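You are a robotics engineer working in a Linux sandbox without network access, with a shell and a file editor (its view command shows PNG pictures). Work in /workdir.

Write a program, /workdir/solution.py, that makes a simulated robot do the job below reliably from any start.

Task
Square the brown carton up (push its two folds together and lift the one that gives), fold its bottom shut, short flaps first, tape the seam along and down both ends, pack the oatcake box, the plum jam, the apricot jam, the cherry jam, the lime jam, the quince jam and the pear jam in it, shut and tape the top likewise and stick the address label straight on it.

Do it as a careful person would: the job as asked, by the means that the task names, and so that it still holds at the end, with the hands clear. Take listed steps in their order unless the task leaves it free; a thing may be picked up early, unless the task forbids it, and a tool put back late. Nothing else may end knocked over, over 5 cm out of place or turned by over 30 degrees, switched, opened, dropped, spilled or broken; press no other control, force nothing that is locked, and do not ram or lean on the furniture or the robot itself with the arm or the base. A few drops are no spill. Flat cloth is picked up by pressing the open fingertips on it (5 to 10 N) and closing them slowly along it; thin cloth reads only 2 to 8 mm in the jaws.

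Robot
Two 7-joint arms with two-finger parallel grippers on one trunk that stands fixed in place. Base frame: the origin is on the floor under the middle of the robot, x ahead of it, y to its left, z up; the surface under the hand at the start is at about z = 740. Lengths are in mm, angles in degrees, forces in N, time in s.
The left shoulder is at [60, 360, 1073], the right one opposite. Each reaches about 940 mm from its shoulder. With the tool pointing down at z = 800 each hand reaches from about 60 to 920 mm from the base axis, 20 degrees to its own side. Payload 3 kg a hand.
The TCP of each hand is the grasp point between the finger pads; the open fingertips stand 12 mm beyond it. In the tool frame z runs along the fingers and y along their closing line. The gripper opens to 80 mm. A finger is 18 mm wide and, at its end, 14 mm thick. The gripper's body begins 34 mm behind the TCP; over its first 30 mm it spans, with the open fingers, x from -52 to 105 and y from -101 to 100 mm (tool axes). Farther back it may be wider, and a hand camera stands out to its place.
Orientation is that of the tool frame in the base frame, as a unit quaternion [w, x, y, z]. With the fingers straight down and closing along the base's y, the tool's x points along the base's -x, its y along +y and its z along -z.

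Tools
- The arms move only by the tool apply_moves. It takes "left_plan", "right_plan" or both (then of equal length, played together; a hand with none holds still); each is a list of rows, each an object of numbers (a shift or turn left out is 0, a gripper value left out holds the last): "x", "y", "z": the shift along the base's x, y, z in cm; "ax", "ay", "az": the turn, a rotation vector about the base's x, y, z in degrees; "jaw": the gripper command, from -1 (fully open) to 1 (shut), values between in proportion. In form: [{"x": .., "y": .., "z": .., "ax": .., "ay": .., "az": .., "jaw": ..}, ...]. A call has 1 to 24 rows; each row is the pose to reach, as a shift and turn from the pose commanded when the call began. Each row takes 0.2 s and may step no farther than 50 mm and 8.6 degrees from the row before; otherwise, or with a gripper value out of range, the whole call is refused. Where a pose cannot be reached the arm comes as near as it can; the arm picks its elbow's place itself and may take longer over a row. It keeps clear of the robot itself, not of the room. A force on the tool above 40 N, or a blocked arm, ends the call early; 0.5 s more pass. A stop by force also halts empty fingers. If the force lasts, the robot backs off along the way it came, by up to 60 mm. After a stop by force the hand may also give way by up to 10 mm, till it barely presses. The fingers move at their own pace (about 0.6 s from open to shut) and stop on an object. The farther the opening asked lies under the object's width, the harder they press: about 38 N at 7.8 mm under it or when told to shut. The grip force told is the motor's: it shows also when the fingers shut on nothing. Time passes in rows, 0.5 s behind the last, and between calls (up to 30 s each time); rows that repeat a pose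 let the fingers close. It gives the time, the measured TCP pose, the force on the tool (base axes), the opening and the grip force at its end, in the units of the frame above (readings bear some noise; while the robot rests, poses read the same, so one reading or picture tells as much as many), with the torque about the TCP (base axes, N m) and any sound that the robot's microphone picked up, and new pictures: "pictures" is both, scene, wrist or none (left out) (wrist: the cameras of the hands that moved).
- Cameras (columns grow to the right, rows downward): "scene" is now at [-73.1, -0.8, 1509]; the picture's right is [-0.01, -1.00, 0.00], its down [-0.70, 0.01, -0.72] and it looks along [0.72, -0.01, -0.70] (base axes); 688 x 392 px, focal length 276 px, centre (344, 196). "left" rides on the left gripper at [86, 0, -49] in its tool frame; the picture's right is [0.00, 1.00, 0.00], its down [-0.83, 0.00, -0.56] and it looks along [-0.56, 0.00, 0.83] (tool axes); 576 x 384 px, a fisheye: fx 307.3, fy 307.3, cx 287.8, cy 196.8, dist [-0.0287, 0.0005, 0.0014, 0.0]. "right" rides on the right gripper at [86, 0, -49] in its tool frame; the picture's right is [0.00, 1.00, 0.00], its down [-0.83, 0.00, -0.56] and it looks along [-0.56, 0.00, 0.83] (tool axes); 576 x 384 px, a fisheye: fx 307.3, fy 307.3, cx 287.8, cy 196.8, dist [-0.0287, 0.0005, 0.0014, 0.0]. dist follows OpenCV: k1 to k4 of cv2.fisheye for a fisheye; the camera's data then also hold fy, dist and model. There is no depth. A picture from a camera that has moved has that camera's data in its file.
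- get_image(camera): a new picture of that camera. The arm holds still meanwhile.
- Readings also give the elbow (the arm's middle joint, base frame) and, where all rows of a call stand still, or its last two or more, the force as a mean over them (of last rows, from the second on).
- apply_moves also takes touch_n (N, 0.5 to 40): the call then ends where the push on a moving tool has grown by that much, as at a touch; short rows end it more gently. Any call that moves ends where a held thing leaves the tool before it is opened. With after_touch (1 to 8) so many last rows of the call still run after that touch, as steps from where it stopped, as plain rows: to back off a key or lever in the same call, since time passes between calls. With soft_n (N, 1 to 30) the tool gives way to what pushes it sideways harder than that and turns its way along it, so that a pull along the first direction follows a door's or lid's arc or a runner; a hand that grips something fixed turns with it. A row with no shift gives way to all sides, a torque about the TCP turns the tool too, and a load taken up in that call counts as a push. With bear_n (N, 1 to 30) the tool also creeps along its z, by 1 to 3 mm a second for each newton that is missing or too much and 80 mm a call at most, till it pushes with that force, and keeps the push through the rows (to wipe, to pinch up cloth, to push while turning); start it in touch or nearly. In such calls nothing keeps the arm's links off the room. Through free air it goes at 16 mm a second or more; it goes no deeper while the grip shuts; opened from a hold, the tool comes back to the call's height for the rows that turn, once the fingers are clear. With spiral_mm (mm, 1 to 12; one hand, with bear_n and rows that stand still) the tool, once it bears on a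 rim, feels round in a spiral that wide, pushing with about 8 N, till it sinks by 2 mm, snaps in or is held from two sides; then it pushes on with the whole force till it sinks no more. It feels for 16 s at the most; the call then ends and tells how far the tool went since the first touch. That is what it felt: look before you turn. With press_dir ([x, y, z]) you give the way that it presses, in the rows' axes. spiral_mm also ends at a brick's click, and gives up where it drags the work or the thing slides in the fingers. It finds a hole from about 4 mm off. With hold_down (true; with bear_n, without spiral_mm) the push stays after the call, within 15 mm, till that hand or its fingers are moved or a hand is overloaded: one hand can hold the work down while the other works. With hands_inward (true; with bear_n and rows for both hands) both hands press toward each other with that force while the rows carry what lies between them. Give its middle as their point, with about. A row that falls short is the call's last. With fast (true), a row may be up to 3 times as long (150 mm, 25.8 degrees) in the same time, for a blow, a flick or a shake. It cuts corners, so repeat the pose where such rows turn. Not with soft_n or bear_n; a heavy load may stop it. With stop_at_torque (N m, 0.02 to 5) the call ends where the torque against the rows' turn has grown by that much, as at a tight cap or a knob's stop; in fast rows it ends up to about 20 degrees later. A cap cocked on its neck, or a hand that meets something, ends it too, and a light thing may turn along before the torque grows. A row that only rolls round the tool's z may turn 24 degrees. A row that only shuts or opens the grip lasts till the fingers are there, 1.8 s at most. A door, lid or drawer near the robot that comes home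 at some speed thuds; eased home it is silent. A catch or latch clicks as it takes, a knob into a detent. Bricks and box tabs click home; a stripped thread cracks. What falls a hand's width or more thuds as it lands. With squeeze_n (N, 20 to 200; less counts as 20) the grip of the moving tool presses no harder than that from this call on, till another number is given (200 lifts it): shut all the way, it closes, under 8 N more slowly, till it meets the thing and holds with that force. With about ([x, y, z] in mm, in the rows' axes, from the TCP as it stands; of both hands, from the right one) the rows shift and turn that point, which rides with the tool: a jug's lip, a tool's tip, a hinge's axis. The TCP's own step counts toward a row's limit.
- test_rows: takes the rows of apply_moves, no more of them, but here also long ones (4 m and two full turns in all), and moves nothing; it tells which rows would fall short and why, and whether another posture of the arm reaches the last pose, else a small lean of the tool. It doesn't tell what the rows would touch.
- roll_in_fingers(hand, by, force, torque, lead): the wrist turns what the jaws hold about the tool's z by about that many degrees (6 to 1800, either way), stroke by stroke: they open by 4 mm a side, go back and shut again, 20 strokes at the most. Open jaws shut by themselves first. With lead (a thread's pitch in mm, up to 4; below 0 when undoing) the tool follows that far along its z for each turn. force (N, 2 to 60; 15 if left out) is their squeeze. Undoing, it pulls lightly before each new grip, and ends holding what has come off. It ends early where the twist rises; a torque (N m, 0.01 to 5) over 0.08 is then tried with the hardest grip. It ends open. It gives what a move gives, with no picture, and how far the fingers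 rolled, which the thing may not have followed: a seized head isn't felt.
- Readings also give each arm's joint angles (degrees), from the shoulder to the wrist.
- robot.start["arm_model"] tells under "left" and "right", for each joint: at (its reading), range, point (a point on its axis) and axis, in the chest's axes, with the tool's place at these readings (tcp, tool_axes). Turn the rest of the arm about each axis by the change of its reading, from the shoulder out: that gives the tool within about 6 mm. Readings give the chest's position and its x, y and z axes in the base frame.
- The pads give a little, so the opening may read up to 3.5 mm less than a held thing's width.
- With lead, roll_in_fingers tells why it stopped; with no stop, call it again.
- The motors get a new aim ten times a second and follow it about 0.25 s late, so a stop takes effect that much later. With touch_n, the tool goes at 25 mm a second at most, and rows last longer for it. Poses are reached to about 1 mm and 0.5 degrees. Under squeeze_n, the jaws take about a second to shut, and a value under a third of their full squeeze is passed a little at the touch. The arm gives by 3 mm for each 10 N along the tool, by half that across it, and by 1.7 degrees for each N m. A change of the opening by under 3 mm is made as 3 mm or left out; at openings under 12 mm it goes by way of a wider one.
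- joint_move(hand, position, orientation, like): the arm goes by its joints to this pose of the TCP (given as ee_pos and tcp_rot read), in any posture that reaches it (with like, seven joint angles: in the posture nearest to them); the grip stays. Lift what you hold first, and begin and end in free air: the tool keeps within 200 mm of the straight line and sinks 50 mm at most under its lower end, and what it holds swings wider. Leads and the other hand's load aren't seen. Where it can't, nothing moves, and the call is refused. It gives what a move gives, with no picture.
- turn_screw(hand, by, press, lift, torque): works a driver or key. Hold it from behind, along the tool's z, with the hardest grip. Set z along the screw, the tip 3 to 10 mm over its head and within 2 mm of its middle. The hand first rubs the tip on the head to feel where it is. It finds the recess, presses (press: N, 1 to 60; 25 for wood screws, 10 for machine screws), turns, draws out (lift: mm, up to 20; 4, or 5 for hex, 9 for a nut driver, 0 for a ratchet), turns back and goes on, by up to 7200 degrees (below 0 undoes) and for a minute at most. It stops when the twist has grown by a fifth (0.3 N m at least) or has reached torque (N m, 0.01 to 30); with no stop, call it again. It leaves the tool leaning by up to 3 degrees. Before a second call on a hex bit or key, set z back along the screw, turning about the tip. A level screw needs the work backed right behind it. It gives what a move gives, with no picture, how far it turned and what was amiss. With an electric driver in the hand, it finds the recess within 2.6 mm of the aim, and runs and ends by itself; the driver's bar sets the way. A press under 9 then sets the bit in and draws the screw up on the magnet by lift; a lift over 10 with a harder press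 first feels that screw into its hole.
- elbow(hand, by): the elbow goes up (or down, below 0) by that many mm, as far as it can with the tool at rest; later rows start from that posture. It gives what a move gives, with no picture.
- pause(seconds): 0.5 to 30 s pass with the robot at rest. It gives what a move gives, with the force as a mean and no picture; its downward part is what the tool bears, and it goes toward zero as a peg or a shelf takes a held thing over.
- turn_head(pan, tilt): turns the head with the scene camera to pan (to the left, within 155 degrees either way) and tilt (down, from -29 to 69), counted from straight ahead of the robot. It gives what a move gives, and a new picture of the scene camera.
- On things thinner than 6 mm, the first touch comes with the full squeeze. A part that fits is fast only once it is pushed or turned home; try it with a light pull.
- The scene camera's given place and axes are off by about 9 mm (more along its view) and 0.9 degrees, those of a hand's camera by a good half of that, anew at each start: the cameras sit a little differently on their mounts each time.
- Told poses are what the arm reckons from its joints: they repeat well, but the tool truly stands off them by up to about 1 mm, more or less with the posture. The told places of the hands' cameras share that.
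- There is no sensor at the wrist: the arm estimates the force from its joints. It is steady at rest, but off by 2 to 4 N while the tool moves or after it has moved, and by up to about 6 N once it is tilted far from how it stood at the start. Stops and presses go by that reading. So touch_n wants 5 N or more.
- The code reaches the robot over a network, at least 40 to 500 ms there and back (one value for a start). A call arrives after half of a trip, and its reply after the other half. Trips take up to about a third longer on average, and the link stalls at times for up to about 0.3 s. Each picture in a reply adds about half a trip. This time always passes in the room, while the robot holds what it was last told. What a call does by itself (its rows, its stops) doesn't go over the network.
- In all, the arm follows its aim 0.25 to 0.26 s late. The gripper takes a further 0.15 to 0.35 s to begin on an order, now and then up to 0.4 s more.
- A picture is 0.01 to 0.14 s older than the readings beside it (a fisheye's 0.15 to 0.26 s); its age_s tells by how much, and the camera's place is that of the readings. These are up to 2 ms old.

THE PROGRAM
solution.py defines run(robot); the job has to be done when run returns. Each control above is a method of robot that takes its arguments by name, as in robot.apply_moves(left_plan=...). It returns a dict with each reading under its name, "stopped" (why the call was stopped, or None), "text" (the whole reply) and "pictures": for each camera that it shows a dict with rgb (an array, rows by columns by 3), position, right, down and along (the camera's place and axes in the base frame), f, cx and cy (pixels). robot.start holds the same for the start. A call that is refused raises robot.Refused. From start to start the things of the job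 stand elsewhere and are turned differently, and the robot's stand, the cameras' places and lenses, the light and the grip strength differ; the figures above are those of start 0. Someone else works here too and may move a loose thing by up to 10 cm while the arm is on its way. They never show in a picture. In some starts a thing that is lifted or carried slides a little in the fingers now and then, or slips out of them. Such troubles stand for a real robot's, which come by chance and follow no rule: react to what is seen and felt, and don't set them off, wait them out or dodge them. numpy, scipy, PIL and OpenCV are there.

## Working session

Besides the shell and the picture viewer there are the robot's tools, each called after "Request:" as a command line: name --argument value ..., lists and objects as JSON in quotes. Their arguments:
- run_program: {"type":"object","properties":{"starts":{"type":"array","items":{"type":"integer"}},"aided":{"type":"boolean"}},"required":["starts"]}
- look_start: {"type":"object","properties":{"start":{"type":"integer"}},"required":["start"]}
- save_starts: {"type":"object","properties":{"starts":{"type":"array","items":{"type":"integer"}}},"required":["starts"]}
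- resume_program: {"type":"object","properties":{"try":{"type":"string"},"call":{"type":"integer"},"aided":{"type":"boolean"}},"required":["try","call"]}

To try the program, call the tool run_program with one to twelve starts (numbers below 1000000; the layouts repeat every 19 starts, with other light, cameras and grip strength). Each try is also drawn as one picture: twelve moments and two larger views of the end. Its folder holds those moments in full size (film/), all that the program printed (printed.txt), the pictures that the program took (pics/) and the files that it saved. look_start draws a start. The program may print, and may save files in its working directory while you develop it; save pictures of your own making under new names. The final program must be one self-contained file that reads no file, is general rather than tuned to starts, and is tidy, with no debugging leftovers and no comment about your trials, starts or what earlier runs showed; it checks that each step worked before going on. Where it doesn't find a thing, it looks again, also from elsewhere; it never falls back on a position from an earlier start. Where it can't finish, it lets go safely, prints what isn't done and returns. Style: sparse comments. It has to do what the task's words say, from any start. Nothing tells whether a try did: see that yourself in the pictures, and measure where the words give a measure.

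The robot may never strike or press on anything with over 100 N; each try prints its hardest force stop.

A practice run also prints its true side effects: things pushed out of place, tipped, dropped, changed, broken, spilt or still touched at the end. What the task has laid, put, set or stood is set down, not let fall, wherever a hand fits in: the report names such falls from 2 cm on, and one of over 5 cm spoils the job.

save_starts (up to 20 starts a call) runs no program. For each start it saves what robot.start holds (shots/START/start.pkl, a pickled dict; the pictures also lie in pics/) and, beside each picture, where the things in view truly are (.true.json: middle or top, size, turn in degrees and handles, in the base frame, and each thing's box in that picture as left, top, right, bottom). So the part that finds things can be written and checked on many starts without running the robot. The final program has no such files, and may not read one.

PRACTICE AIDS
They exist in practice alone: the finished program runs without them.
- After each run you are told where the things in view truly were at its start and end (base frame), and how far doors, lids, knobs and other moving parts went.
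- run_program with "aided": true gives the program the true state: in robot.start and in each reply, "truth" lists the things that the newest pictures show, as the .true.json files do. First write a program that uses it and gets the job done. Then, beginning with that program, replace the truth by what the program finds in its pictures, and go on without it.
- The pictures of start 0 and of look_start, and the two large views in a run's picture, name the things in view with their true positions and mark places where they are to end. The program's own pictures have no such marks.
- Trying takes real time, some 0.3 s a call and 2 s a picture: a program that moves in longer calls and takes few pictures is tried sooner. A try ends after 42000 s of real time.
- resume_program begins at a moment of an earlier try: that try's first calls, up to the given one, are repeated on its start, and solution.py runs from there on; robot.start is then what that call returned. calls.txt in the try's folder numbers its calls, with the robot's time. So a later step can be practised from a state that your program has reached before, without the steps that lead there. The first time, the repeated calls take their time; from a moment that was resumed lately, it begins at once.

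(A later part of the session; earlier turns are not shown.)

```bash
cd /workdir/src; cat p2_view.py p5_carton.py
```

```text
# ---------------------------------------------------------------- cameras

def ramp(value, zero, one):
    return np.clip((value - zero) / (one - zero), 0, 1)


def log_colours(rgb):
    """Redness and blueness against green, and brightness."""
    r, g, b = np.log(cv2.GaussianBlur(rgb, (0, 0), .7) + 3).transpose(2, 0, 1)
    return np.dstack([r - g, b - g, g])


def table_colour(picture):
    """The largest greenish surface in a picture; all colours are judged against it."""
    colours = log_colours(cv2.blur(np.asarray(picture['rgb'], np.float32), (5, 5))).reshape(-1, 3)
    colours = colours[colours[:, 2] > 3.8]
    green = np.median(colours[colours[:, 0] < np.percentile(colours[:, 0], 8)], 0)
    for _ in range(4):
        green = np.median(colours[(abs(colours - green)[:, :2] < .05).all(1)], 0)
    return green


COLOURS = {
    'green': lambda r, b, light: ramp(abs(r), .11, .06) * ramp(b, .12, .06) * ramp(light, -1.5, -1.2),
    'solid': lambda r, b, light: ramp(np.hypot(r, b), .08, .16) * ramp(np.hypot(r - .16, b - .085), .04, .08),
    'brass': lambda r, b, light: ramp(abs(r - .33), .14, .07) * ramp(abs(b + .68), .36, .24),
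    'gold': lambda r, b, light: np.maximum(ramp(r, .14, .26) * ramp(b, -.3, -.42) * ramp(b, -1.05, -.9),
                                           ramp(light, .45, .6) * ramp(b - r, -.08, -.2)),
    'yellow': lambda r, b, light: ramp(r, .1, .22) * ramp(b, -.75, -.98),
    'brown': lambda r, b, light: ramp(r - b / 2, .2, .36) * ramp(b, -.95, -.75),
    'blue': lambda r, b, light: ramp(b - r / 2, .22, .42),
    'white': lambda r, b, light: ramp(light, -.05, .25) * ramp(b, -.02, .05) * ramp(r, .03, .1),
}


class View:
    """A picture with its camera; mount is the camera's true shift and turn from its told place."""

    def __init__(self, picture, green, mount):
        self.rgb = np.asarray(picture['rgb'], np.float32)
        self.colours = (log_colours(self.rgb) - green).astype(np.float32)
        self.fields = {}
        self.focal = vec(picture['f'], picture.get('fy', picture['f']))
        self.centre = vec(picture['cx'], picture['cy'])
        self.dist = picture['dist'] if picture.get('model') == 'fisheye' else None
        self.told = vec(*picture['position']), Rotation.from_matrix(
            np.c_[picture['right'], picture['down'], picture['along']]).as_matrix()
        self.seat(mount)
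        self.clear = np.ones(self.rgb.shape[:2], np.float32)
        if self.dist is not None:
            v, u = np.indices(self.clear.shape)
            off = abs(u - self.centre[0])
            self.clear[(v > self.centre[1] + 58) & (off > 75) | (np.hypot(off, v - self.centre[1]) > 310)] = 0

    def seat(self, mount):
        self.position = self.told[0] + self.told[1] @ mount[:3]
        self.axes = self.told[1] @ turn(mount[3:])

    def bend(self, t):
        return 1 + sum(k * t ** (2 * i + 2) for i, k in enumerate(self.dist))

    def project(self, P):
        Q = (P - self.position) @ self.axes
        if self.dist is None:
            return self.centre + self.focal * Q[..., :2] / np.maximum(Q[..., 2:], 1e-6)
        r = np.hypot(Q[..., :1], Q[..., 1:2]) + 1e-9
        t = np.arctan2(r, Q[..., 2:])
        return self.centre + self.focal * Q[..., :2] * t * self.bend(np.minimum(t, 1.4)) / r

    def rays(self, pixels):
        flat = (pixels - self.centre) / self.focal
        t = r = np.linalg.norm(flat, axis=-1, keepdims=True) + 1e-9
        for _ in range(4):
            t = r / self.bend(t)
        return np.concatenate([flat / r * np.sin(t), np.cos(t)], -1) @ self.axes.T

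    def without(self, things):
        view = copy(self)
        view.clear = self.clear.copy()
        for thing in things:
            outline = self.project(thing.frame.points(thing.corners()))
            outline = outline[np.linalg.norm(outline - self.centre, axis=1) < 400]
            if len(outline):
                cv2.fillConvexPoly(view.clear, cv2.convexHull(np.int32(outline)), 0)
        return view

    def field(self, colour):
        if colour not in self.fields:
            self.fields[colour] = COLOURS[colour](*self.colours.transpose(2, 0, 1)).astype(np.float32)
        return self.fields[colour]

    def edges(self, pixels, outward, colour, reach):
        """Where a colour ends along these lines in the picture, and how clearly."""
        steps = np.arange(-reach - 4, reach + 4.1, .5)
        lines = pixels[:, None] + outward[:, None] * steps[:, None]
        profile = sample(self.field(colour), lines)
        drop = cv2.filter2D(profile, -1, vec(*[1] * 6, 0, 0, 0, *[-1] * 6)[None] / 6) - abs(steps) / reach / 12
        drop[:, abs(steps) > reach] = -1
        rough = drop.argmax(1)
        rows = np.arange(len(pixels))
        change = np.linalg.norm(np.gradient(cv2.blur(sample(self.rgb, lines), (3, 1)), axis=1), axis=2)
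        weights = change ** 3 * np.exp(-((steps - steps[rough, None]) / 2) ** 2) + 1e-9
        found = pixels + outward * ((weights @ steps) / weights.sum(1))[:, None]
        return found, drop[rows, rough] * sample(self.clear, found[None])[0]


def sample(image, pixels):
    pixels = pixels.astype(np.float32)
    return cv2.remap(image, pixels[..., 0], pixels[..., 1], cv2.INTER_LINEAR)


def overhead(views, colour, frame, xs, ys, z):
    """A map of one colour at one height, the mean of all views, and where it is seen at all."""
    P = frame.points(np.dstack([*np.meshgrid(xs, ys), np.full((len(ys), len(xs)), z)]))
    total, seen = 0, 0
    for view in views:
        pixels, rays = view.project(P), view.position - P
        weight = sample(view.clear, pixels) * ramp(rays[..., 2] / np.linalg.norm(rays, axis=2), .2, .9) ** 2
        total, seen = total + weight * sample(view.field(colour), pixels), seen + weight
    return (total / np.maximum(seen, 1e-3)).astype(np.float32), seen > 1e-3


def normals(view, P, along, out):
    """The picture's unit directions across an edge, pointing to the side of out."""
    pixels = view.project(P)
    across = (view.project(P + along) - pixels) @ np.array([[0, 1], [-1, 0]])
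    across *= np.sign(((view.project(P + out) - pixels) * across).sum(1, keepdims=True))
    return pixels, across / (np.linalg.norm(across, axis=1, keepdims=True) + 1e-9)


# ---------------------------------------------------------------- things on the table

def disc(x, y, z, radius):
    N = np.array([vec(cos(a), sin(a), 0) for a in range(0, 360, 10)])
    return vec(x, y, z) + radius * N, N


def oblong(x, y, z, length, width, trim=5):
    P, N = [], []
    for angle, half, side in ((0, length, width), (90, width, length), (180, length, width), (270, width, length)):
        for t in np.linspace(trim - side / 2, side / 2 - trim, max(3, min(24, int(side / 5)))):
            P.append(vec(x, y, z) + Rz(angle) @ vec(half / 2, t, 0))
            N.append(Rz(angle)[:, 0])
    return np.array(P), np.array(N)


def arch(start, end, radius):
    P = np.array([vec(x, radius * cos(a), TABLE + 25 + radius * sin(a))
                  for x, way in ((start, 1), (end, -1)) for a in np.linspace(15, 165, 9)[::way]])
    return P, 0 * P


class Kind:
    """How a thing looks from above (rims of one colour) and the room it takes.

    A rim that is not flat counts only where it faces away from the camera.
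    A block is (x, y, half length, half width, corner radius, top).
    It is found where it has the least score, as has its mark, and half of each rim lies within some pixels of an edge."""

    def __init__(self, name, colour, rims, flat, yaws, blocks, least=.4, within=2.2, mark=None):
        self.name, self.colour, self.rims, self.yaws, self.blocks = name, colour, rims, yaws, blocks
        self.least, self.within, self.mark = least, within, mark
        self.P, self.N = (np.concatenate(parts) for parts in zip(*rims))
        self.rim = np.concatenate([np.full(len(rim[0]), k) for k, rim in enumerate(rims)])
        self.flat = np.array(flat)[self.rim]
        self.top = self.P[:, 2].mean()

    def stencil(self, yaw, cell, slant):
        half = int((np.linalg.norm(self.P[:, :2], axis=1).max() + np.ptp(self.P[:, 2])) / cell) + 6
        mask = np.zeros((2 * half + 1,) * 2, np.uint8)
        for P, _ in self.rims:
            outline = (P @ Rz(yaw).T)[:, :2] + (self.top - P[:, 2:]) * slant
            cv2.fillPoly(mask, [np.int32((outline / cell + half) * 16)], 1, shift=4)
        inner = cv2.erode(mask, np.ones((3, 3)))
        ring = cv2.dilate(mask, np.ones((9, 9))) - cv2.dilate(mask, np.ones((3, 3)))
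        return (inner / inner.sum() - ring / ring.sum()).astype(np.float32)

    def scores(self, views, frame, xs, ys):
        plan, _ = overhead(views, self.colour, frame, xs, ys, self.top)
        x, y, z = frame.local(np.mean([view.position for view in views], 0))
        stencils = [self.stencil(yaw, xs[1] - xs[0], vec(x, y) / (z - self.top)) for yaw in self.yaws]
        scores = np.array([cv2.filter2D(plan, -1, stencil, borderType=cv2.BORDER_CONSTANT) for stencil in stencils])
        return np.sqrt(scores.clip(0) * self.mark.scores(views, frame, xs, ys).clip(0)) if self.mark else scores

    def search(self, views, frame, length, width, count=1, cell=3):
        """The best places for it in an oblong round a frame, as (score, frame)."""
        xs, ys = np.arange(-length / 2, length / 2, cell), np.arange(-width / 2, width / 2, cell)
        scores, found = self.scores(views, frame, xs, ys), []
        for _ in range(count):
            k, j, i = np.unravel_index(scores.argmax(), scores.shape)
            found.append((float(scores[k, j, i]), frame.moved(xs[i], ys[j], self.yaws[k])))
            scores[:, np.hypot(*np.meshgrid(xs - xs[i], ys - ys[j])) < 42] = -1
        return found

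    def sightings(self, view, frame, reach):
        """Rim points with the pixels where they are seen; which points these are, and which were looked for."""
        P, N = frame.points(self.P), self.N @ frame.R.T
        pixels, outward = normals(view, P, np.cross(UP, N), N)
        rays = P - view.position
        rays /= np.linalg.norm(rays, axis=1, keepdims=True)
        due = (self.flat | ((rays * N).sum(1) > -.05)) & (rays[:, 2] < -.3) & (sample(view.clear, pixels[None])[0] > .9)
        found, strength = view.edges(pixels, outward, self.colour, reach)
        good = due & (strength > .4)
        return (self.P[good], found[good], outward[good]), good, due

    def fit(self, views, frame, reaches=(10, 5, 3)):
        """Moves a frame onto the rims in the pictures. Gives it, or None unless each rim matches."""
        for reach in reaches:
            seen, good, due = zip(*(self.sightings(view, frame, reach) for view in views))
            if np.sum(good) < 8:
                return None
            result = least_squares(
                lambda x: np.concatenate([misses(view, frame.moved(*x), *s) for view, s in zip(views, seen)]),
                np.zeros(3 if len(self.yaws) > 1 else 2), loss='cauchy', f_scale=reach / 4)
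            frame = frame.moved(*result.x)
        matched, wanted = self.rim[np.nonzero(good)[1]][abs(result.fun) < self.within], self.rim[np.nonzero(due)[1]]
        if all((matched == k).sum() > max(4, (wanted == k).sum() / 2) for k in range(len(self.rims))):
            return frame
        return None


def misses(view, frame, P, found, outward):
    return ((view.project(frame.points(P)) - found) * outward).sum(1)


def plain_top(views, box):
    """Whether the oatcake box shows its top, not a printed side."""
    return overhead(views, 'yellow', box, np.arange(-42, 43, 2), np.arange(-14, 15, 2), BOX.top)[0].mean() > .88


JAR_TOP, LABEL_TOP = TABLE + 64, TABLE + 75
JAR = Kind('jar', 'gold', [disc(0, 0, JAR_TOP, 22.1)], [False], [0], [(0, 0, 0, 0, 25, JAR_TOP)])
LID_ON_EDGE = Kind('lid', 'brass', [arch(23, 33, 23)], [True], range(-180, 180, 6), [])
FALLEN_JAR = Kind('jar', 'solid', [oblong(2, 0, TABLE + 25 + 22 * sin(a), 58, 44 * cos(a), 1) for a in range(-50, 51, 25)],
                  [True] * 5, LID_ON_EDGE.yaws, [(0, 0, 32, 25, 0, TABLE + 50)], least=.56, mark=LID_ON_EDGE)
BOX = Kind('oatcake box', 'yellow', [oblong(0, 0, TABLE + 60, 100, 40)], [False], range(-90, 90, 5),
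           [(0, 0, 50, 20, 0, TABLE + 60)])
FALLEN_BOX = Kind('oatcake box', 'solid', [oblong(0, 0, TABLE + 40, 100, 60)], [False], BOX.yaws,
                  [(0, 0, 50, 30, 0, TABLE + 40)])
LABEL = Kind('label', 'white', [oblong(0, 0, LABEL_TOP, 114, 76)], [True], range(-90, 90, 5),
             [(26, 0, 59, 60, 0, LABEL_TOP), (0, 0, 57, 38, 0, LABEL_TOP)], least=.6, within=6)
STUCK_LABEL = Kind('label', 'white', [oblong(0, 0, TABLE + 105, 114, 76)], [True], range(-90, 90, 5), [])
GUN = Kind('tape gun', 'blue', [oblong(-44.4, 0, TABLE + 43.7, 131, 21, 7), disc(79, 27, TABLE + 55, 37)], [False, True],
           range(-180, 180, 5),
           [(-46, 0, 64, 11, 0, TABLE + 45), (79, 26, 0, 0, 55, TABLE + 58), (155, -25, 30, 10, 12, TABLE + 55)])
FLAT = Kind('flat carton', 'brown', [oblong(0, 0, TABLE + 9, 268, 410)], [False], range(-60, 60, 2),
            [(0, 0, 136, 205, 0, TABLE + 14)])


class Thing:
    def __init__(self, kind, frame):
        self.name = kind.name
        self.become(kind, frame)

    def become(self, kind, frame):
        self.kind, self.frame, self.blocks = kind, frame, kind.blocks

    def corners(self):
        return np.array([(x + i * (length + radius * .85), y + j * (width + radius * .85), z)
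                         for x, y, length, width, radius, top in self.blocks
                         for i in (-1, 0, 1) for j in (-1, 0, 1) for z in (TABLE, top)])

    def gap(self, P):
        Q = self.frame.local(P)
        gap = np.inf
        for x, y, length, width, radius, top in self.blocks:
            beside = np.linalg.norm(np.maximum(abs(Q[..., :2] - (x, y)) - (length, width), 0), axis=-1) - radius
            over = Q[..., 2] - top
            gap = np.minimum(gap, np.where((beside > 0) & (over > 0), np.hypot(beside, over), np.maximum(beside, over)))
        return gap


def find_table(views):
    """The frame at the middle of the table's near edge, with x into the table, and its half width."""
    xs, ys = np.arange(-200, 1500, 5), np.arange(-1300, 1300, 5)
    plan, _ = overhead(views, 'green', BASE, xs, ys, TABLE)
    mask = cv2.morphologyEx(np.uint8(cv2.blur(plan, (3, 3)) > .5), cv2.MORPH_OPEN, np.ones((7, 7)))
    _, parts, stats, _ = cv2.connectedComponentsWithStats(mask)
    j, i = np.nonzero((stats[:, cv2.CC_STAT_AREA] > 1500)[parts] & (mask > 0))
    if not len(i):
        raise Trouble('no table in sight')
    P = np.c_[xs[i], ys[j], 0 * i]
    rect = cv2.minAreaRect(np.float32(P[:, :2]))
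    frame = Frame(0, 0, wrap(rect[2], 90, about=bearing(rect[0])))
    low, high = frame.local(P).min(0), frame.local(P).max(0)
    return frame.moved(low[0], (low[1] + high[1]) / 2), (high[1] - low[1]) / 2


def calibrate(views, jars):
    """Finds how each hand's camera sits on its mount from the jars' lids, seen from all sides."""
    hands = list(views)
    spread = np.tile(vec(4, 4, 4, .4, .4, .4), len(hands))
    x = np.r_[0 * spread, np.ravel([(f.x, f.y) for f in jars])]

    def place(x):
        for hand, mount in zip(hands, x[:len(spread)].reshape(-1, 6)):
            for view in views[hand]:
                view.seat(mount)
        return [Frame(*xy, 0) for xy in x[len(spread):].reshape(-1, 2)]

    def residuals(x):
        frames = place(x)
        return np.concatenate([x[:len(spread)] / spread] + [misses(view, frames[k], *s) / 2 for view, k, s in seen])

    seen = []
    for view in sum(views.values(), []):
        for k, rough in enumerate(jars):
            score, frame = JAR.search([view], rough, 96, 96)[0]
            frame = JAR.fit([view], frame) if score > .5 and frame.distance(rough) < 22 else None
            if frame is not None:
                seen.append((view, k, JAR.sightings(view, frame, 3)[0]))
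    for scale in (5, .7):
        x = least_squares(residuals, x, loss='cauchy', f_scale=scale, x_scale='jac').x
    place(x)
    return dict(zip(hands, x[:len(spread)].reshape(-1, 6)))


JAMS = {'plum': (.30, .08, -1.35), 'apricot': (.42, -.40, -.83), 'cherry': (.53, -.03, -1.15),
        'lime': (-.03, -.40, -.64), 'quince': (.60, -.16, -.96), 'pear': (.19, -.41, -.42)}


def name_jams(views, jars):
    """Names the jars by the colour under their lids, and gives them in the order of packing."""
    costs = []
    for jar in jars:
        P, N = disc(jar.frame.x, jar.frame.y, JAR_TOP - 19, 24)
        colours = [np.mean(list(JAMS.values()), 0)]
        for view in views:
            rays = (view.position - P) / np.linalg.norm(view.position - P, axis=1, keepdims=True)
            pixels = view.project(P)[None]
            seen = ((rays * N).sum(1) > .4) & (rays[:, 2] > .55) & (sample(view.clear, pixels)[0] > .9)
            colours += list(sample(view.colours, pixels)[0][seen])
        costs.append((((np.median(colours, 0) - list(JAMS.values())) * (1, 1, .4)) ** 2).sum(1))
    jars = [jars[i] for i in linear_sum_assignment(np.transpose(costs))[1]]
    for jar, name in zip(jars, JAMS):
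        jar.name = name + ' jam'
    return jars


# ---------------------------------------------------------------- seeing the carton

def lying(angles):
    """The panels of the carton on its side, its end walls at an angle to the table."""
    dy, dz = 170 * cos(angles[0]), 170 * sin(angles[0])
    ring = [(120 + dy / 2, 0), (dy / 2 - 120, 0), (-120 - dy / 2, dz + 6), (120 - dy / 2, dz + 6)]
    ring = [(y + 3 * np.sign(y), z + TABLE) for y, z in ring]
    return np.array([[(-134, *a), (134, *a), (134, *b), (-134, *b)] for a, b in zip(ring, np.roll(ring, 1, 0))])


def upright(rim):
    """The panels of the standing carton, by the angles of its left, right, far and near flap."""
    def panels(angles):
        found = [[(-LONG, -SHORT, TABLE + 8), (LONG, -SHORT, TABLE + 8), (LONG, SHORT, TABLE + 8), (-LONG, SHORT, TABLE + 8)]]
        for out, half, width, z, angle in zip(np.array([(0, 1, 0), (0, -1, 0), (1, 0, 0), (-1, 0, 0)]),
                                              (SHORT, SHORT, LONG, LONG), (LONG, LONG, SHORT, SHORT),
                                              (rim, rim, rim + LONG_RIM, rim + LONG_RIM), angles):
            across, hinge = np.cross(UP, out), out * half + UP * z
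            foot, wall = out * (half + 2) + UP * TABLE, across * (width + 2)
            tip, flap = hinge + FLAP * (UP * cos(angle) - out * sin(angle)), across * (width - 3)
            found += [[foot - wall, foot + wall, hinge + 2 * out + wall, hinge + 2 * out - wall],
                      [hinge - flap, hinge + flap, tip + flap, tip - flap]]
        return np.array(found)
    return panels


TOP_UP, BOTTOM_UP = upright(RIM), upright(HIGH_RIM)


def bounds(panels):
    return [(0, 0, *abs(part[..., :2]).max((0, 1)), 0, part[..., 2].max()) for part in np.array_split(panels, 2)]


class Likeness:
    """Scores how well panels cover what is brown in a picture, and how well their borders lie on its edges."""

    def __init__(self, view, around, cell, spare, blur, edges):
        pixels = view.project(around)
        low = np.maximum(pixels.min(0) - spare, 0)
        high = np.maximum(low + 30, np.minimum(pixels.max(0) + spare, view.clear.shape[::-1]))
        grid = np.dstack(np.meshgrid(np.arange(low[0], high[0], cell), np.arange(low[1], high[1], cell)))
        self.shape, self.eye = grid.shape[:2], view.position
        self.rays = np.float32(view.rays(grid).reshape(-1, 3).T)
        clear = sample(view.clear, grid)
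        brown, light = (sample(cv2.GaussianBlur(f, (0, 0), blur), grid) for f in (view.field('brown'), view.colours[..., 2]))
        self.cover = (2 * brown - 1) * clear * ramp(light, -2.2, -1.4)
        changes = [abs(np.diff(light, axis=axis)) / .25 + abs(np.diff(brown, axis=axis)) / .5 for axis in (0, 1)]
        self.borders = [(np.tanh(c) - .3) * np.delete(clear, 0, axis) for axis, c in enumerate(changes) if edges]

    def labels(self, panels):
        """The number of the nearest panel in each direction, 0 for none."""
        corner = panels[:, 0]
        inverse = np.linalg.inv(np.stack([panels[:, 1] - corner, panels[:, 3] - corner, corner - self.eye], 2))
        labels, nearest = np.zeros(self.rays.shape[1], np.uint8), np.zeros(self.rays.shape[1], np.float32)
        for k, (a, b, nearness) in enumerate(np.float32(inverse) @ self.rays, 1):
            hit = (np.minimum(a, b) > 0) & (np.maximum(np.maximum(a, b), nearest) < nearness)
            labels[hit], nearest[hit] = k, nearness[hit]
        return labels.reshape(self.shape)

    def score(self, panels):
        labels = self.labels(panels)
        return self.cover[labels > 0].sum() + sum(b[np.diff(labels, axis=axis) > 0].sum() for axis, b in enumerate(self.borders))

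    def match(self, panels):
        """From -1 to 1: how brown the panels are, less how brown the band round them is."""
        inside = np.uint8(self.labels(panels) > 0)
        band = cv2.dilate(inside, np.ones((17, 17))) - inside
        return (self.cover[inside > 0].sum() / (inside.sum() + 1) - self.cover[band > 0].sum() / (band.sum() + 1)) / 2


def fit_carton(views, frame, shape, angles, choices=()):
    """The carton's frame and the angles of its shape, each out of some choices, and how well that matches."""
    def panels(x):
        return frame.moved(*x[:3]).points(shape(x[3:]))

    def best(options):
        return max(options, key=lambda x: sum(scorer.score(panels(x)) for scorer in scorers))

    def climb(x, steps):
        for _ in range(12):
            before = x
            for step in steps:
                x = best([x, x + step, x - step])
            if x is before:
                break
        return x

    x = vec(0, 0, 0, *angles)
    steps = np.diag(vec(1, 1, .4, *[1.5] * len(angles)))[:None if len(choices) else 3]
    for size in 12, 4, 1.5:
        scorers = [Likeness(view, panels(x).reshape(-1, 3), 3, 70, 1, True) for view in views]
        for i in range(3, len(steps)):
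            x = best([x] + [np.r_[x[:i], a, x[i + 1:]] for a in choices])
        x = climb(x, size * steps)
    scorers = [Likeness(view, panels(x).reshape(-1, 3), 1.5, 18, 4, False) for view in views]
    for size in 1.2, .4:
        x = climb(x, size * steps[:3])
    return frame.moved(*x[:3]), list(x[3:]), min(scorer.match(panels(x)) for scorer in scorers)


def lies_flat_at(views, frame):
    """Whether there is card under all four corners."""
    return all(sample(view.field('brown'), view.project(frame.points(np.array([[(x, y, TABLE + 6) for x in (-122, 122)]])))).min() > .5
               for view, y in zip(views, (192, -192)))


def tape_gaps(views, frame, top):
    """How many of some spots along the seam and down both ends are no more orange than the card beside them."""
    gaps = 0
    for view, side in zip(views, (1, -1)):
        spots = [(side * y, top) for y in (10, 35, 60, 85, 110)] + [(side * (SHORT + 2), top - z) for z in (10, 22, 34)]
        P = frame.points(np.array([[(x, y, z) for x in (-10, 0, 10, -50, -42, 42, 50)] for y, z in spots]))
        blueness = sample(view.colours[..., 1], view.project(P))
        gaps += int((np.median(blueness[:, 3:], 1) - np.median(blueness[:, :3], 1) < .1).sum())
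    return gaps
```

Request:
run_program --starts '[114,122,125,127,131,132,133,134,135,136,137,139]' --aided true

```text
start 114: the program ran to its end; ended at 906 s after 415 calls; force stops 1, the hardest at 55 N; side effects: parcel back top is still touched; parcel front top is still touched; picture: runs/123_start114/film.png
truly, at the start (base frame, mm): brown carton middle [720.0, 70.0, 742.0], turned -90.0 degrees; oatcake box middle [719.0, 250.0, 770.0], turned 57.0 degrees; brown carton inside top [675.0, 70.0, 828.0], turned -90.0 degrees; plum jam middle [765.0, 368.0, 772.0], turned 77.0 degrees; apricot jam middle [563.0, 234.0, 772.0], turned 22.0 degrees; cherry jam middle [625.0, 432.0, 772.0], turned -41.0 degrees; lime jam middle [599.0, -341.0, 772.0], turned 100.0 degrees; quince jam middle [593.0, -466.0, 772.0], turned -20.0 degrees; pear jam middle [690.0, -287.0, 772.0], turned -75.0 degrees; address label middle [845.0, 295.0, 815.0], turned -90.0 degrees; brown carton back bottom flap middle [626.0, -100.0, 752.0], turned to 0.0 degrees (shut 90.0, open 0.0); brown carton back wall middle [720.0, -100.0, 752.0], turned to 178.0 degrees (shut 90.0, open 0.0); brown carton left bottom flap middle [630.0, 105.0, 749.0], turned to 0.0 degrees (shut 90.0, open 0.0); label feeder middle [871.0, 295.0, 777.0], turned -90.0 degrees; brown carton left wall middle [720.0, 105.0, 749.0], turned to 2.0 degrees (shut 90.0, open 0.0); brown carton front bottom flap middle [626.0, 70.0, 742.0], turned to 0.0 degrees (shut 90.0, open 0.0)
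truly, at the end (base frame, mm): brown carton middle [696.0, -59.0, 792.0], turned -114.0 degrees; oatcake box middle [640.0, -35.0, 774.0], turned 156.0 degrees; plum jam middle [691.0, 23.0, 779.0], turned 98.0 degrees; apricot jam middle [593.0, 68.0, 779.0], turned -180.0 degrees; cherry jam middle [642.0, 37.0, 779.0], turned 124.0 degrees; lime jam middle [632.0, -110.0, 779.0], turned -70.0 degrees; quince jam middle [536.0, -69.0, 779.0], turned 160.0 degrees; pear jam middle [587.0, -87.0, 779.0], turned 81.0 degrees; address label middle [845.0, 295.0, 815.0], turned -90.0 degrees; brown carton left top flap middle [648.0, 48.0, 844.0], turned to 83.9 degrees (shut 90.0, open 0.0); brown carton right top flap middle [585.0, -96.0, 844.0], turned to 83.9 degrees (shut 90.0, open 0.0); brown carton back top flap middle [552.0, 4.0, 883.0], turned to 23.5 degrees (shut 90.0, open 0.0); brown carton front top flap middle [680.0, -52.0, 883.0], turned to 23.5 degrees (shut 90.0, open 0.0); brown carton right wall middle [567.0, -136.0, 792.0], turned to 89.9 degrees (shut 90.0, open 0.0); brown carton left wall middle [665.0, 88.0, 792.0], turned to 89.9 degrees (shut 90.0, open 0.0); brown carton back wall middle [537.0, 11.0, 792.0], turned to 90.1 degrees (shut 90.0, open 0.0)
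truly, parts that move: brown carton back bottom flap turns from 90 (shut) to 0 (open) degrees: 0 at the start, 0 to 90.3 on the way, 90.1 at the end; brown carton back wall turns from 90 (shut) to 0 (open) degrees: 178 at the start, 45.3 to 178 on the way, 90.1 at the end; brown carton left bottom flap turns from 90 (shut) to 0 (open) degrees: 0 at the start, 0 to 102.2 on the way, 89.8 at the end; brown carton left wall turns from 90 (shut) to 0 (open) degrees: 2 at the start, 2 to 134.7 on the way, 89.9 at the end; brown carton front bottom flap turns from 90 (shut) to 0 (open) degrees: 0 at the start, 0 to 90.3 on the way, 90.1 at the end; brown carton left top flap turns from 90 (shut) to 0 (open) degrees: 0 at the start, -111.8 to 101.8 on the way, 83.9 at the end; brown carton right bottom flap turns from 90 (shut) to 0 (open) degrees: -0 at the start, -0 to 101.5 on the way, 89.8 at the end; brown carton right wall turns from 90 (shut) to 0 (open) degrees: 2 at the start, 2 to 134.7 on the way, 89.9 at the end
FAIL 9 shutting the top 413 <lambda>:1936>shut:1750>perform:1670>back_out:1661>shift:269>play:239>send:253>check_stop:265 Slipped('a thing slipped out of the fingers')

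start 122: the program ran to its end; ended at 1359 s after 562 calls; force stops 0; side effects: none; picture: runs/123_start122/film.png
truly, at the start (base frame, mm): brown carton middle [720.0, 170.0, 742.0], turned -90.0 degrees; oatcake box middle [715.0, 450.0, 770.0], turned -6.0 degrees; brown carton inside top [675.0, 170.0, 828.0], turned -90.0 degrees; plum jam middle [703.0, 516.0, 772.0], turned -88.0 degrees; apricot jam middle [584.0, 451.0, 772.0], turned 3.0 degrees; cherry jam middle [720.0, 356.0, 772.0], turned -169.0 degrees; lime jam middle [598.0, -366.0, 772.0], turned -56.0 degrees; quince jam middle [588.0, -277.0, 772.0], turned -41.0 degrees; pear jam middle [690.0, -187.0, 772.0], turned -75.0 degrees; address label middle [845.0, 395.0, 815.0], turned -90.0 degrees; brown carton back bottom flap middle [626.0, 0.0, 752.0], turned to 0.0 degrees (shut 90.0, open 0.0); brown carton left bottom flap middle [630.0, 205.0, 749.0], turned to 0.0 degrees (shut 90.0, open 0.0); brown carton front bottom flap middle [626.0, 170.0, 742.0], turned to 0.0 degrees (shut 90.0, open 0.0); brown carton left wall middle [720.0, 205.0, 749.0], turned to 2.0 degrees (shut 90.0, open 0.0); brown carton back wall middle [720.0, 0.0, 752.0], turned to 178.0 degrees (shut 90.0, open 0.0); label feeder middle [871.0, 395.0, 777.0], turned -90.0 degrees
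truly, at the end (base frame, mm): brown carton middle [704.0, -42.0, 792.0], turned -100.0 degrees; address label middle [663.0, -32.0, 845.0], turned 170.0 degrees; brown carton right top flap middle [604.0, -104.0, 839.0], turned to 89.8 degrees (shut 90.0, open 0.0); brown carton right wall middle [597.0, -147.0, 792.0], turned to 89.8 degrees (shut 90.0, open 0.0); brown carton back top flap middle [575.0, -19.0, 843.0], turned to 90.1 degrees (shut 90.0, open 0.0); brown carton front top flap middle [661.0, -34.0, 843.0], turned to 90.1 degrees (shut 90.0, open 0.0); brown carton back wall middle [533.0, -12.0, 792.0], turned to 90.2 degrees (shut 90.0, open 0.0); brown carton left top flap middle [632.0, 51.0, 839.0], turned to 89.8 degrees (shut 90.0, open 0.0); brown carton left wall middle [640.0, 93.0, 792.0], turned to 89.8 degrees (shut 90.0, open 0.0); label feeder middle [871.0, 395.0, 777.0], turned -90.0 degrees; blue tape gun middle [836.0, -276.0, 769.0], turned 9.0 degrees
truly, parts that move: brown carton back bottom flap turns from 90 (shut) to 0 (open) degrees: 0 at the start, 0 to 90.2 on the way, 90 at the end; brown carton left bottom flap turns from 90 (shut) to 0 (open) degrees: 0 at the start, 0 to 101.3 on the way, 89.7 at the end; brown carton front bottom flap turns from 90 (shut) to 0 (open) degrees: 0 at the start, 0 to 90.2 on the way, 90 at the end; brown carton left wall turns from 90 (shut) to 0 (open) degrees: 2 at the start, 2 to 135 on the way, 89.8 at the end; brown carton back wall turns from 90 (shut) to 0 (open) degrees: 178 at the start, 45 to 178 on the way, 90.2 at the end; brown carton left top flap turns from 90 (shut) to 0 (open) degrees: 0 at the start, -112 to 101.7 on the way, 89.8 at the end; brown carton right bottom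 flap turns from 90 (shut) to 0 (open) degrees: -0 at the start, -0 to 100.7 on the way, 89.7 at the end; brown carton right wall turns from 90 (shut) to 0 (open) degrees: 2 at the start, 2 to 135 on the way, 89.8 at the end
done 562 1355

start 125: the program ran to its end; ended at 1433 s after 687 calls; force stops 0; side effects: none; picture: runs/123_start125/film.png
truly, at the start (base frame, mm): oatcake box middle [666.0, 417.0, 770.0], turned -14.0 degrees; brown carton inside top [665.0, 195.0, 828.0], turned -93.0 degrees; plum jam middle [776.0, 540.0, 772.0], turned 118.0 degrees; apricot jam middle [664.0, 530.0, 772.0], turned -15.0 degrees; cherry jam middle [787.0, 362.0, 772.0], turned 86.0 degrees; lime jam middle [650.0, -210.0, 772.0], turned -99.0 degrees; quince jam middle [644.0, -322.0, 772.0], turned -120.0 degrees; pear jam middle [732.0, -204.0, 772.0], turned -72.0 degrees; address label middle [931.0, 382.0, 815.0], turned -84.0 degrees; brown carton right bottom flap middle [609.0, -8.0, 745.0], turned to -0.0 degrees (shut 90.0, open 0.0); brown carton back bottom flap middle [607.0, 28.0, 752.0], turned to 0.0 degrees (shut 90.0, open 0.0); brown carton back wall middle [700.0, 23.0, 752.0], turned to 178.0 degrees (shut 90.0, open 0.0); brown carton left bottom flap middle [622.0, 232.0, 749.0], turned to 0.0 degrees (shut 90.0, open 0.0); brown carton front bottom flap middle [616.0, 197.0, 742.0], turned to 0.0 degrees (shut 90.0, open 0.0); brown carton left wall middle [711.0, 227.0, 749.0], turned to 2.0 degrees (shut 90.0, open 0.0); brown carton back top flap middle [794.0, 18.0, 752.0], turned to 0.0 degrees (shut 90.0, open 0.0)
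truly, at the end (base frame, mm): brown carton middle [759.0, -51.0, 792.0], turned -97.0 degrees; address label middle [717.0, -53.0, 845.0], turned 174.0 degrees; brown carton right top flap middle [663.0, -119.0, 839.0], turned to 89.9 degrees (shut 90.0, open 0.0); brown carton right wall middle [658.0, -161.0, 792.0], turned to 89.9 degrees (shut 90.0, open 0.0); brown carton back top flap middle [629.0, -35.0, 843.0], turned to 90.2 degrees (shut 90.0, open 0.0); brown carton front top flap middle [716.0, -46.0, 843.0], turned to 90.2 degrees (shut 90.0, open 0.0); brown carton back wall middle [586.0, -30.0, 792.0], turned to 90.1 degrees (shut 90.0, open 0.0); brown carton left top flap middle [682.0, 38.0, 839.0], turned to 89.9 degrees (shut 90.0, open 0.0); brown carton left wall middle [687.0, 81.0, 792.0], turned to 89.9 degrees (shut 90.0, open 0.0); label feeder middle [956.0, 384.0, 777.0], turned -83.0 degrees; blue tape gun middle [945.0, -295.0, 769.0], turned 22.0 degrees
truly, parts that move: brown carton right bottom flap turns from 90 (shut) to 0 (open) degrees: -0 at the start, -0 to 100.5 on the way, 89.7 at the end; brown carton back bottom flap turns from 90 (shut) to 0 (open) degrees: 0 at the start, 0 to 90.2 on the way, 90 at the end; brown carton back wall turns from 90 (shut) to 0 (open) degrees: 178 at the start, 45.2 to 178 on the way, 90.1 at the end; brown carton left bottom flap turns from 90 (shut) to 0 (open) degrees: 0 at the start, 0 to 101.4 on the way, 89.7 at the end; brown carton front bottom flap turns from 90 (shut) to 0 (open) degrees: 0 at the start, 0 to 90.2 on the way, 90 at the end; brown carton left wall turns from 90 (shut) to 0 (open) degrees: 2 at the start, 2 to 134.8 on the way, 89.9 at the end; brown carton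 back top flap turns from 90 (shut) to 0 (open) degrees: 0 at the start, -39.4 to 90.3 on the way, 90.2 at the end; brown carton left top flap turns from 90 (shut) to 0 (open) degrees: 0 at the start, -111.8 to 102.1 on the way, 89.9 at the end
done 687 1432

start 127: the program ran to its end; ended at 1199 s after 560 calls; force stops 0; side effects: none; picture: runs/123_start127/film.png
truly, at the start (base frame, mm): brown carton middle [665.0, 173.0, 742.0], turned -67.0 degrees; oatcake box middle [619.0, 498.0, 770.0], turned 0.0 degrees; brown carton inside top [624.0, 156.0, 828.0], turned -67.0 degrees; plum jam middle [716.0, 401.0, 772.0], turned -44.0 degrees; apricot jam middle [744.0, 552.0, 772.0], turned -98.0 degrees; cherry jam middle [951.0, 234.0, 772.0], turned -174.0 degrees; lime jam middle [592.0, -159.0, 772.0], turned 46.0 degrees; quince jam middle [584.0, -284.0, 772.0], turned 21.0 degrees; pear jam middle [756.0, -166.0, 772.0], turned -54.0 degrees; address label middle [877.0, 376.0, 815.0], turned -98.0 degrees; brown carton left bottom flap middle [568.0, 171.0, 749.0], turned to 0.0 degrees (shut 90.0, open 0.0); brown carton front bottom flap middle [578.0, 137.0, 742.0], turned to 0.0 degrees (shut 90.0, open 0.0); brown carton left wall middle [651.0, 206.0, 749.0], turned to 2.0 degrees (shut 90.0, open 0.0); brown carton back bottom flap middle [644.0, -20.0, 752.0], turned to 0.0 degrees (shut 90.0, open 0.0); brown carton left top flap middle [734.0, 240.0, 749.0], turned to 0.0 degrees (shut 90.0, open 0.0); brown carton right bottom flap middle [661.0, -51.0, 745.0], turned to -0.0 degrees (shut 90.0, open 0.0)
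truly, at the end (base frame, mm): brown carton middle [708.0, -44.0, 792.0], turned -100.0 degrees; address label middle [669.0, -40.0, 845.0], turned 170.0 degrees; brown carton right top flap middle [609.0, -107.0, 839.0], turned to 89.9 degrees (shut 90.0, open 0.0); brown carton right wall middle [601.0, -149.0, 792.0], turned to 89.9 degrees (shut 90.0, open 0.0); brown carton back top flap middle [580.0, -21.0, 843.0], turned to 90.2 degrees (shut 90.0, open 0.0); brown carton front top flap middle [666.0, -37.0, 843.0], turned to 90.2 degrees (shut 90.0, open 0.0); brown carton back wall middle [537.0, -14.0, 792.0], turned to 90.1 degrees (shut 90.0, open 0.0); brown carton left top flap middle [637.0, 48.0, 839.0], turned to 89.9 degrees (shut 90.0, open 0.0); blue tape gun middle [834.0, -278.0, 769.0], turned 13.0 degrees; brown carton left wall middle [644.0, 91.0, 792.0], turned to 89.9 degrees (shut 90.0, open 0.0); label feeder middle [902.0, 372.0, 777.0], turned -98.0 degrees
truly, parts that move: brown carton left bottom flap turns from 90 (shut) to 0 (open) degrees: 0 at the start, 0 to 101.8 on the way, 89.7 at the end; brown carton front bottom flap turns from 90 (shut) to 0 (open) degrees: 0 at the start, 0 to 90.3 on the way, 90 at the end; brown carton left wall turns from 90 (shut) to 0 (open) degrees: 2 at the start, 2 to 134.9 on the way, 89.9 at the end; brown carton back bottom flap turns from 90 (shut) to 0 (open) degrees: 0 at the start, 0 to 90.3 on the way, 90 at the end; brown carton left top flap turns from 90 (shut) to 0 (open) degrees: 0 at the start, -111.6 to 102 on the way, 89.9 at the end; brown carton right bottom flap turns from 90 (shut) to 0 (open) degrees: -0 at the start, -0 to 100.7 on the way, 89.8 at the end; brown carton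 front top flap turns from 90 (shut) to 0 (open) degrees: 0 at the start, -42.4 to 90.3 on the way, 90.2 at the end; brown carton back wall turns from 90 (shut) to 0 (open) degrees: 178 at the start, 45.1 to 178 on the way, 90.1 at the end
done 560 1225

start 131: the program ran to its end; ended at 765 s after 358 calls; force stops 0; side effects: none; picture: runs/123_start131/film.png
truly, at the start (base frame, mm): oatcake box middle [713.0, 482.0, 770.0], turned 71.0 degrees; brown carton inside top [629.0, 118.0, 828.0], turned -85.0 degrees; plum jam middle [614.0, 305.0, 772.0], turned -117.0 degrees; apricot jam middle [632.0, 418.0, 772.0], turned -79.0 degrees; cherry jam middle [704.0, 311.0, 772.0], turned 168.0 degrees; lime jam middle [598.0, -223.0, 772.0], turned 133.0 degrees; quince jam middle [613.0, -435.0, 772.0], turned -84.0 degrees; pear jam middle [715.0, -196.0, 772.0], turned -101.0 degrees; address label middle [908.0, 235.0, 815.0], turned -86.0 degrees; brown carton back bottom flap middle [595.0, -55.0, 752.0], turned to 0.0 degrees (shut 90.0, open 0.0); brown carton left bottom flap middle [581.0, 149.0, 749.0], turned to 0.0 degrees (shut 90.0, open 0.0); brown carton back wall middle [688.0, -47.0, 752.0], turned to 178.0 degrees (shut 90.0, open 0.0); brown carton front bottom flap middle [580.0, 114.0, 742.0], turned to 0.0 degrees (shut 90.0, open 0.0); brown carton left wall middle [670.0, 157.0, 749.0], turned to 2.0 degrees (shut 90.0, open 0.0); brown carton back top flap middle [782.0, -39.0, 752.0], turned to 0.0 degrees (shut 90.0, open 0.0); brown carton left top flap middle [760.0, 165.0, 749.0], turned to 0.0 degrees (shut 90.0, open 0.0)
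truly, at the end (base frame, mm): brown carton middle [707.0, -46.0, 792.0], turned -103.0 degrees; oatcake box middle [651.0, -37.0, 774.0], turned 169.0 degrees; brown carton inside top [622.0, -27.0, 748.0], turned -103.0 degrees; plum jam middle [693.0, 32.0, 779.0], turned -100.0 degrees; apricot jam middle [589.0, 56.0, 779.0], turned 82.0 degrees; cherry jam middle [637.0, 36.0, 779.0], turned -9.0 degrees; lime jam middle [661.0, -112.0, 779.0], turned -24.0 degrees; quince jam middle [560.0, -89.0, 779.0], turned 115.0 degrees; pear jam middle [899.0, -232.0, 772.0], turned -130.0 degrees; address label middle [908.0, 235.0, 815.0], turned -86.0 degrees; brown carton left top flap middle [657.0, 127.0, 862.0], turned to -57.6 degrees (shut 90.0, open 0.0); brown carton right top flap middle [587.0, -181.0, 862.0], turned to -57.7 degrees (shut 90.0, open 0.0); brown carton left wall middle [649.0, 92.0, 792.0], turned to 89.9 degrees (shut 90.0, open 0.0); brown carton front top flap middle [720.0, -49.0, 884.0], turned to -18.0 degrees (shut 90.0, open 0.0); brown carton back top flap middle [525.0, -5.0, 884.0], turned to -17.1 degrees (shut 90.0, open 0.0); brown carton right wall middle [595.0, -146.0, 792.0], turned to 89.9 degrees (shut 90.0, open 0.0)
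truly, parts that move: brown carton back bottom flap turns from 90 (shut) to 0 (open) degrees: 0 at the start, 0 to 90.3 on the way, 90.1 at the end; brown carton left bottom flap turns from 90 (shut) to 0 (open) degrees: 0 at the start, 0 to 101.8 on the way, 89.8 at the end; brown carton back wall turns from 90 (shut) to 0 (open) degrees: 178 at the start, 45 to 178 on the way, 90.1 at the end; brown carton front bottom flap turns from 90 (shut) to 0 (open) degrees: 0 at the start, 0 to 90.3 on the way, 90.1 at the end; brown carton left wall turns from 90 (shut) to 0 (open) degrees: 2 at the start, 2 to 135 on the way, 89.9 at the end; brown carton back top flap turns from 90 (shut) to 0 (open) degrees: 0 at the start, -39.7 to 1 on the way, -17.1 at the end; brown carton left top flap turns from 90 (shut) to 0 (open) degrees: 0 at the start, -111.9 to 0 on the way, -57.6 at the end; brown carton right bottom flap turns from 90 (shut) to 0 (open) degrees: -0 at the start, -0 to 101.2 on the way, 89.8 at the end
FAIL 8 packing 356 pack:1847><genexpr>:1847>handle:1492><lambda>:1847>stow:1852>fetch:1595>require:31 Trouble('the pear jam is out of reach')

start 132: the program ran to its end; ended at 1199 s after 532 calls; force stops 0; side effects: none; picture: runs/123_start132/film.png
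truly, at the start (base frame, mm): oatcake box middle [593.0, 427.0, 770.0], turned 117.0 degrees; brown carton inside top [665.0, 70.0, 828.0], turned -82.0 degrees; plum jam middle [741.0, 314.0, 772.0], turned 152.0 degrees; apricot jam middle [816.0, 455.0, 772.0], turned 134.0 degrees; cherry jam middle [610.0, 269.0, 772.0], turned -159.0 degrees; lime jam middle [604.0, -282.0, 772.0], turned -90.0 degrees; quince jam middle [587.0, -358.0, 772.0], turned -133.0 degrees; pear jam middle [683.0, -286.0, 772.0], turned -107.0 degrees; address label middle [849.0, 312.0, 815.0], turned -93.0 degrees; brown carton back bottom flap middle [640.0, -105.0, 752.0], turned to 0.0 degrees (shut 90.0, open 0.0); brown carton back wall middle [733.0, -92.0, 752.0], turned to 178.0 degrees (shut 90.0, open 0.0); brown carton back top flap middle [826.0, -79.0, 752.0], turned to 0.0 degrees (shut 90.0, open 0.0); brown carton front bottom flap middle [616.0, 64.0, 742.0], turned to 0.0 degrees (shut 90.0, open 0.0); brown carton left bottom flap middle [616.0, 99.0, 749.0], turned to 0.0 degrees (shut 90.0, open 0.0); brown carton left wall middle [705.0, 111.0, 749.0], turned to 2.0 degrees (shut 90.0, open 0.0); carton leaflet middle [1013.0, -59.0, 873.0], turned -82.0 degrees
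truly, at the end (base frame, mm): brown carton middle [704.0, -42.0, 792.0], turned -100.0 degrees; address label middle [662.0, -37.0, 845.0], turned 170.0 degrees; brown carton right top flap middle [604.0, -104.0, 839.0], turned to 89.9 degrees (shut 90.0, open 0.0); brown carton right wall middle [597.0, -146.0, 792.0], turned to 89.9 degrees (shut 90.0, open 0.0); brown carton left top flap middle [632.0, 51.0, 839.0], turned to 89.9 degrees (shut 90.0, open 0.0); brown carton left wall middle [640.0, 93.0, 792.0], turned to 89.9 degrees (shut 90.0, open 0.0); brown carton back top flap middle [575.0, -19.0, 843.0], turned to 90.2 degrees (shut 90.0, open 0.0); brown carton front top flap middle [661.0, -34.0, 843.0], turned to 90.2 degrees (shut 90.0, open 0.0); blue tape gun middle [810.0, -425.0, 769.0], turned 9.0 degrees; brown carton back wall middle [533.0, -11.0, 792.0], turned to 90.1 degrees (shut 90.0, open 0.0); label feeder middle [874.0, 311.0, 777.0], turned -93.0 degrees
truly, parts that move: brown carton back bottom flap turns from 90 (shut) to 0 (open) degrees: 0 at the start, 0 to 90.2 on the way, 90.1 at the end; brown carton back wall turns from 90 (shut) to 0 (open) degrees: 178 at the start, 45.1 to 178 on the way, 90.1 at the end; brown carton back top flap turns from 90 (shut) to 0 (open) degrees: 0 at the start, -40 to 90.3 on the way, 90.2 at the end; brown carton front bottom flap turns from 90 (shut) to 0 (open) degrees: 0 at the start, 0 to 90.3 on the way, 90 at the end; brown carton left bottom flap turns from 90 (shut) to 0 (open) degrees: 0 at the start, 0 to 101.8 on the way, 89.7 at the end; brown carton left wall turns from 90 (shut) to 0 (open) degrees: 2 at the start, 2 to 134.9 on the way, 89.9 at the end; brown carton left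 top flap turns from 90 (shut) to 0 (open) degrees: 0 at the start, -111.5 to 101.7 on the way, 89.9 at the end; brown carton front top flap turns from 90 (shut) to 0 (open) degrees: 0 at the start, -42.3 to 90.3 on the way, 90.2 at the end
done 532 1220

start 133: the program ran to its end; ended at 1020 s after 434 calls; force stops 0; side effects: parcel gun is still touched; picture: runs/123_start133/film.png
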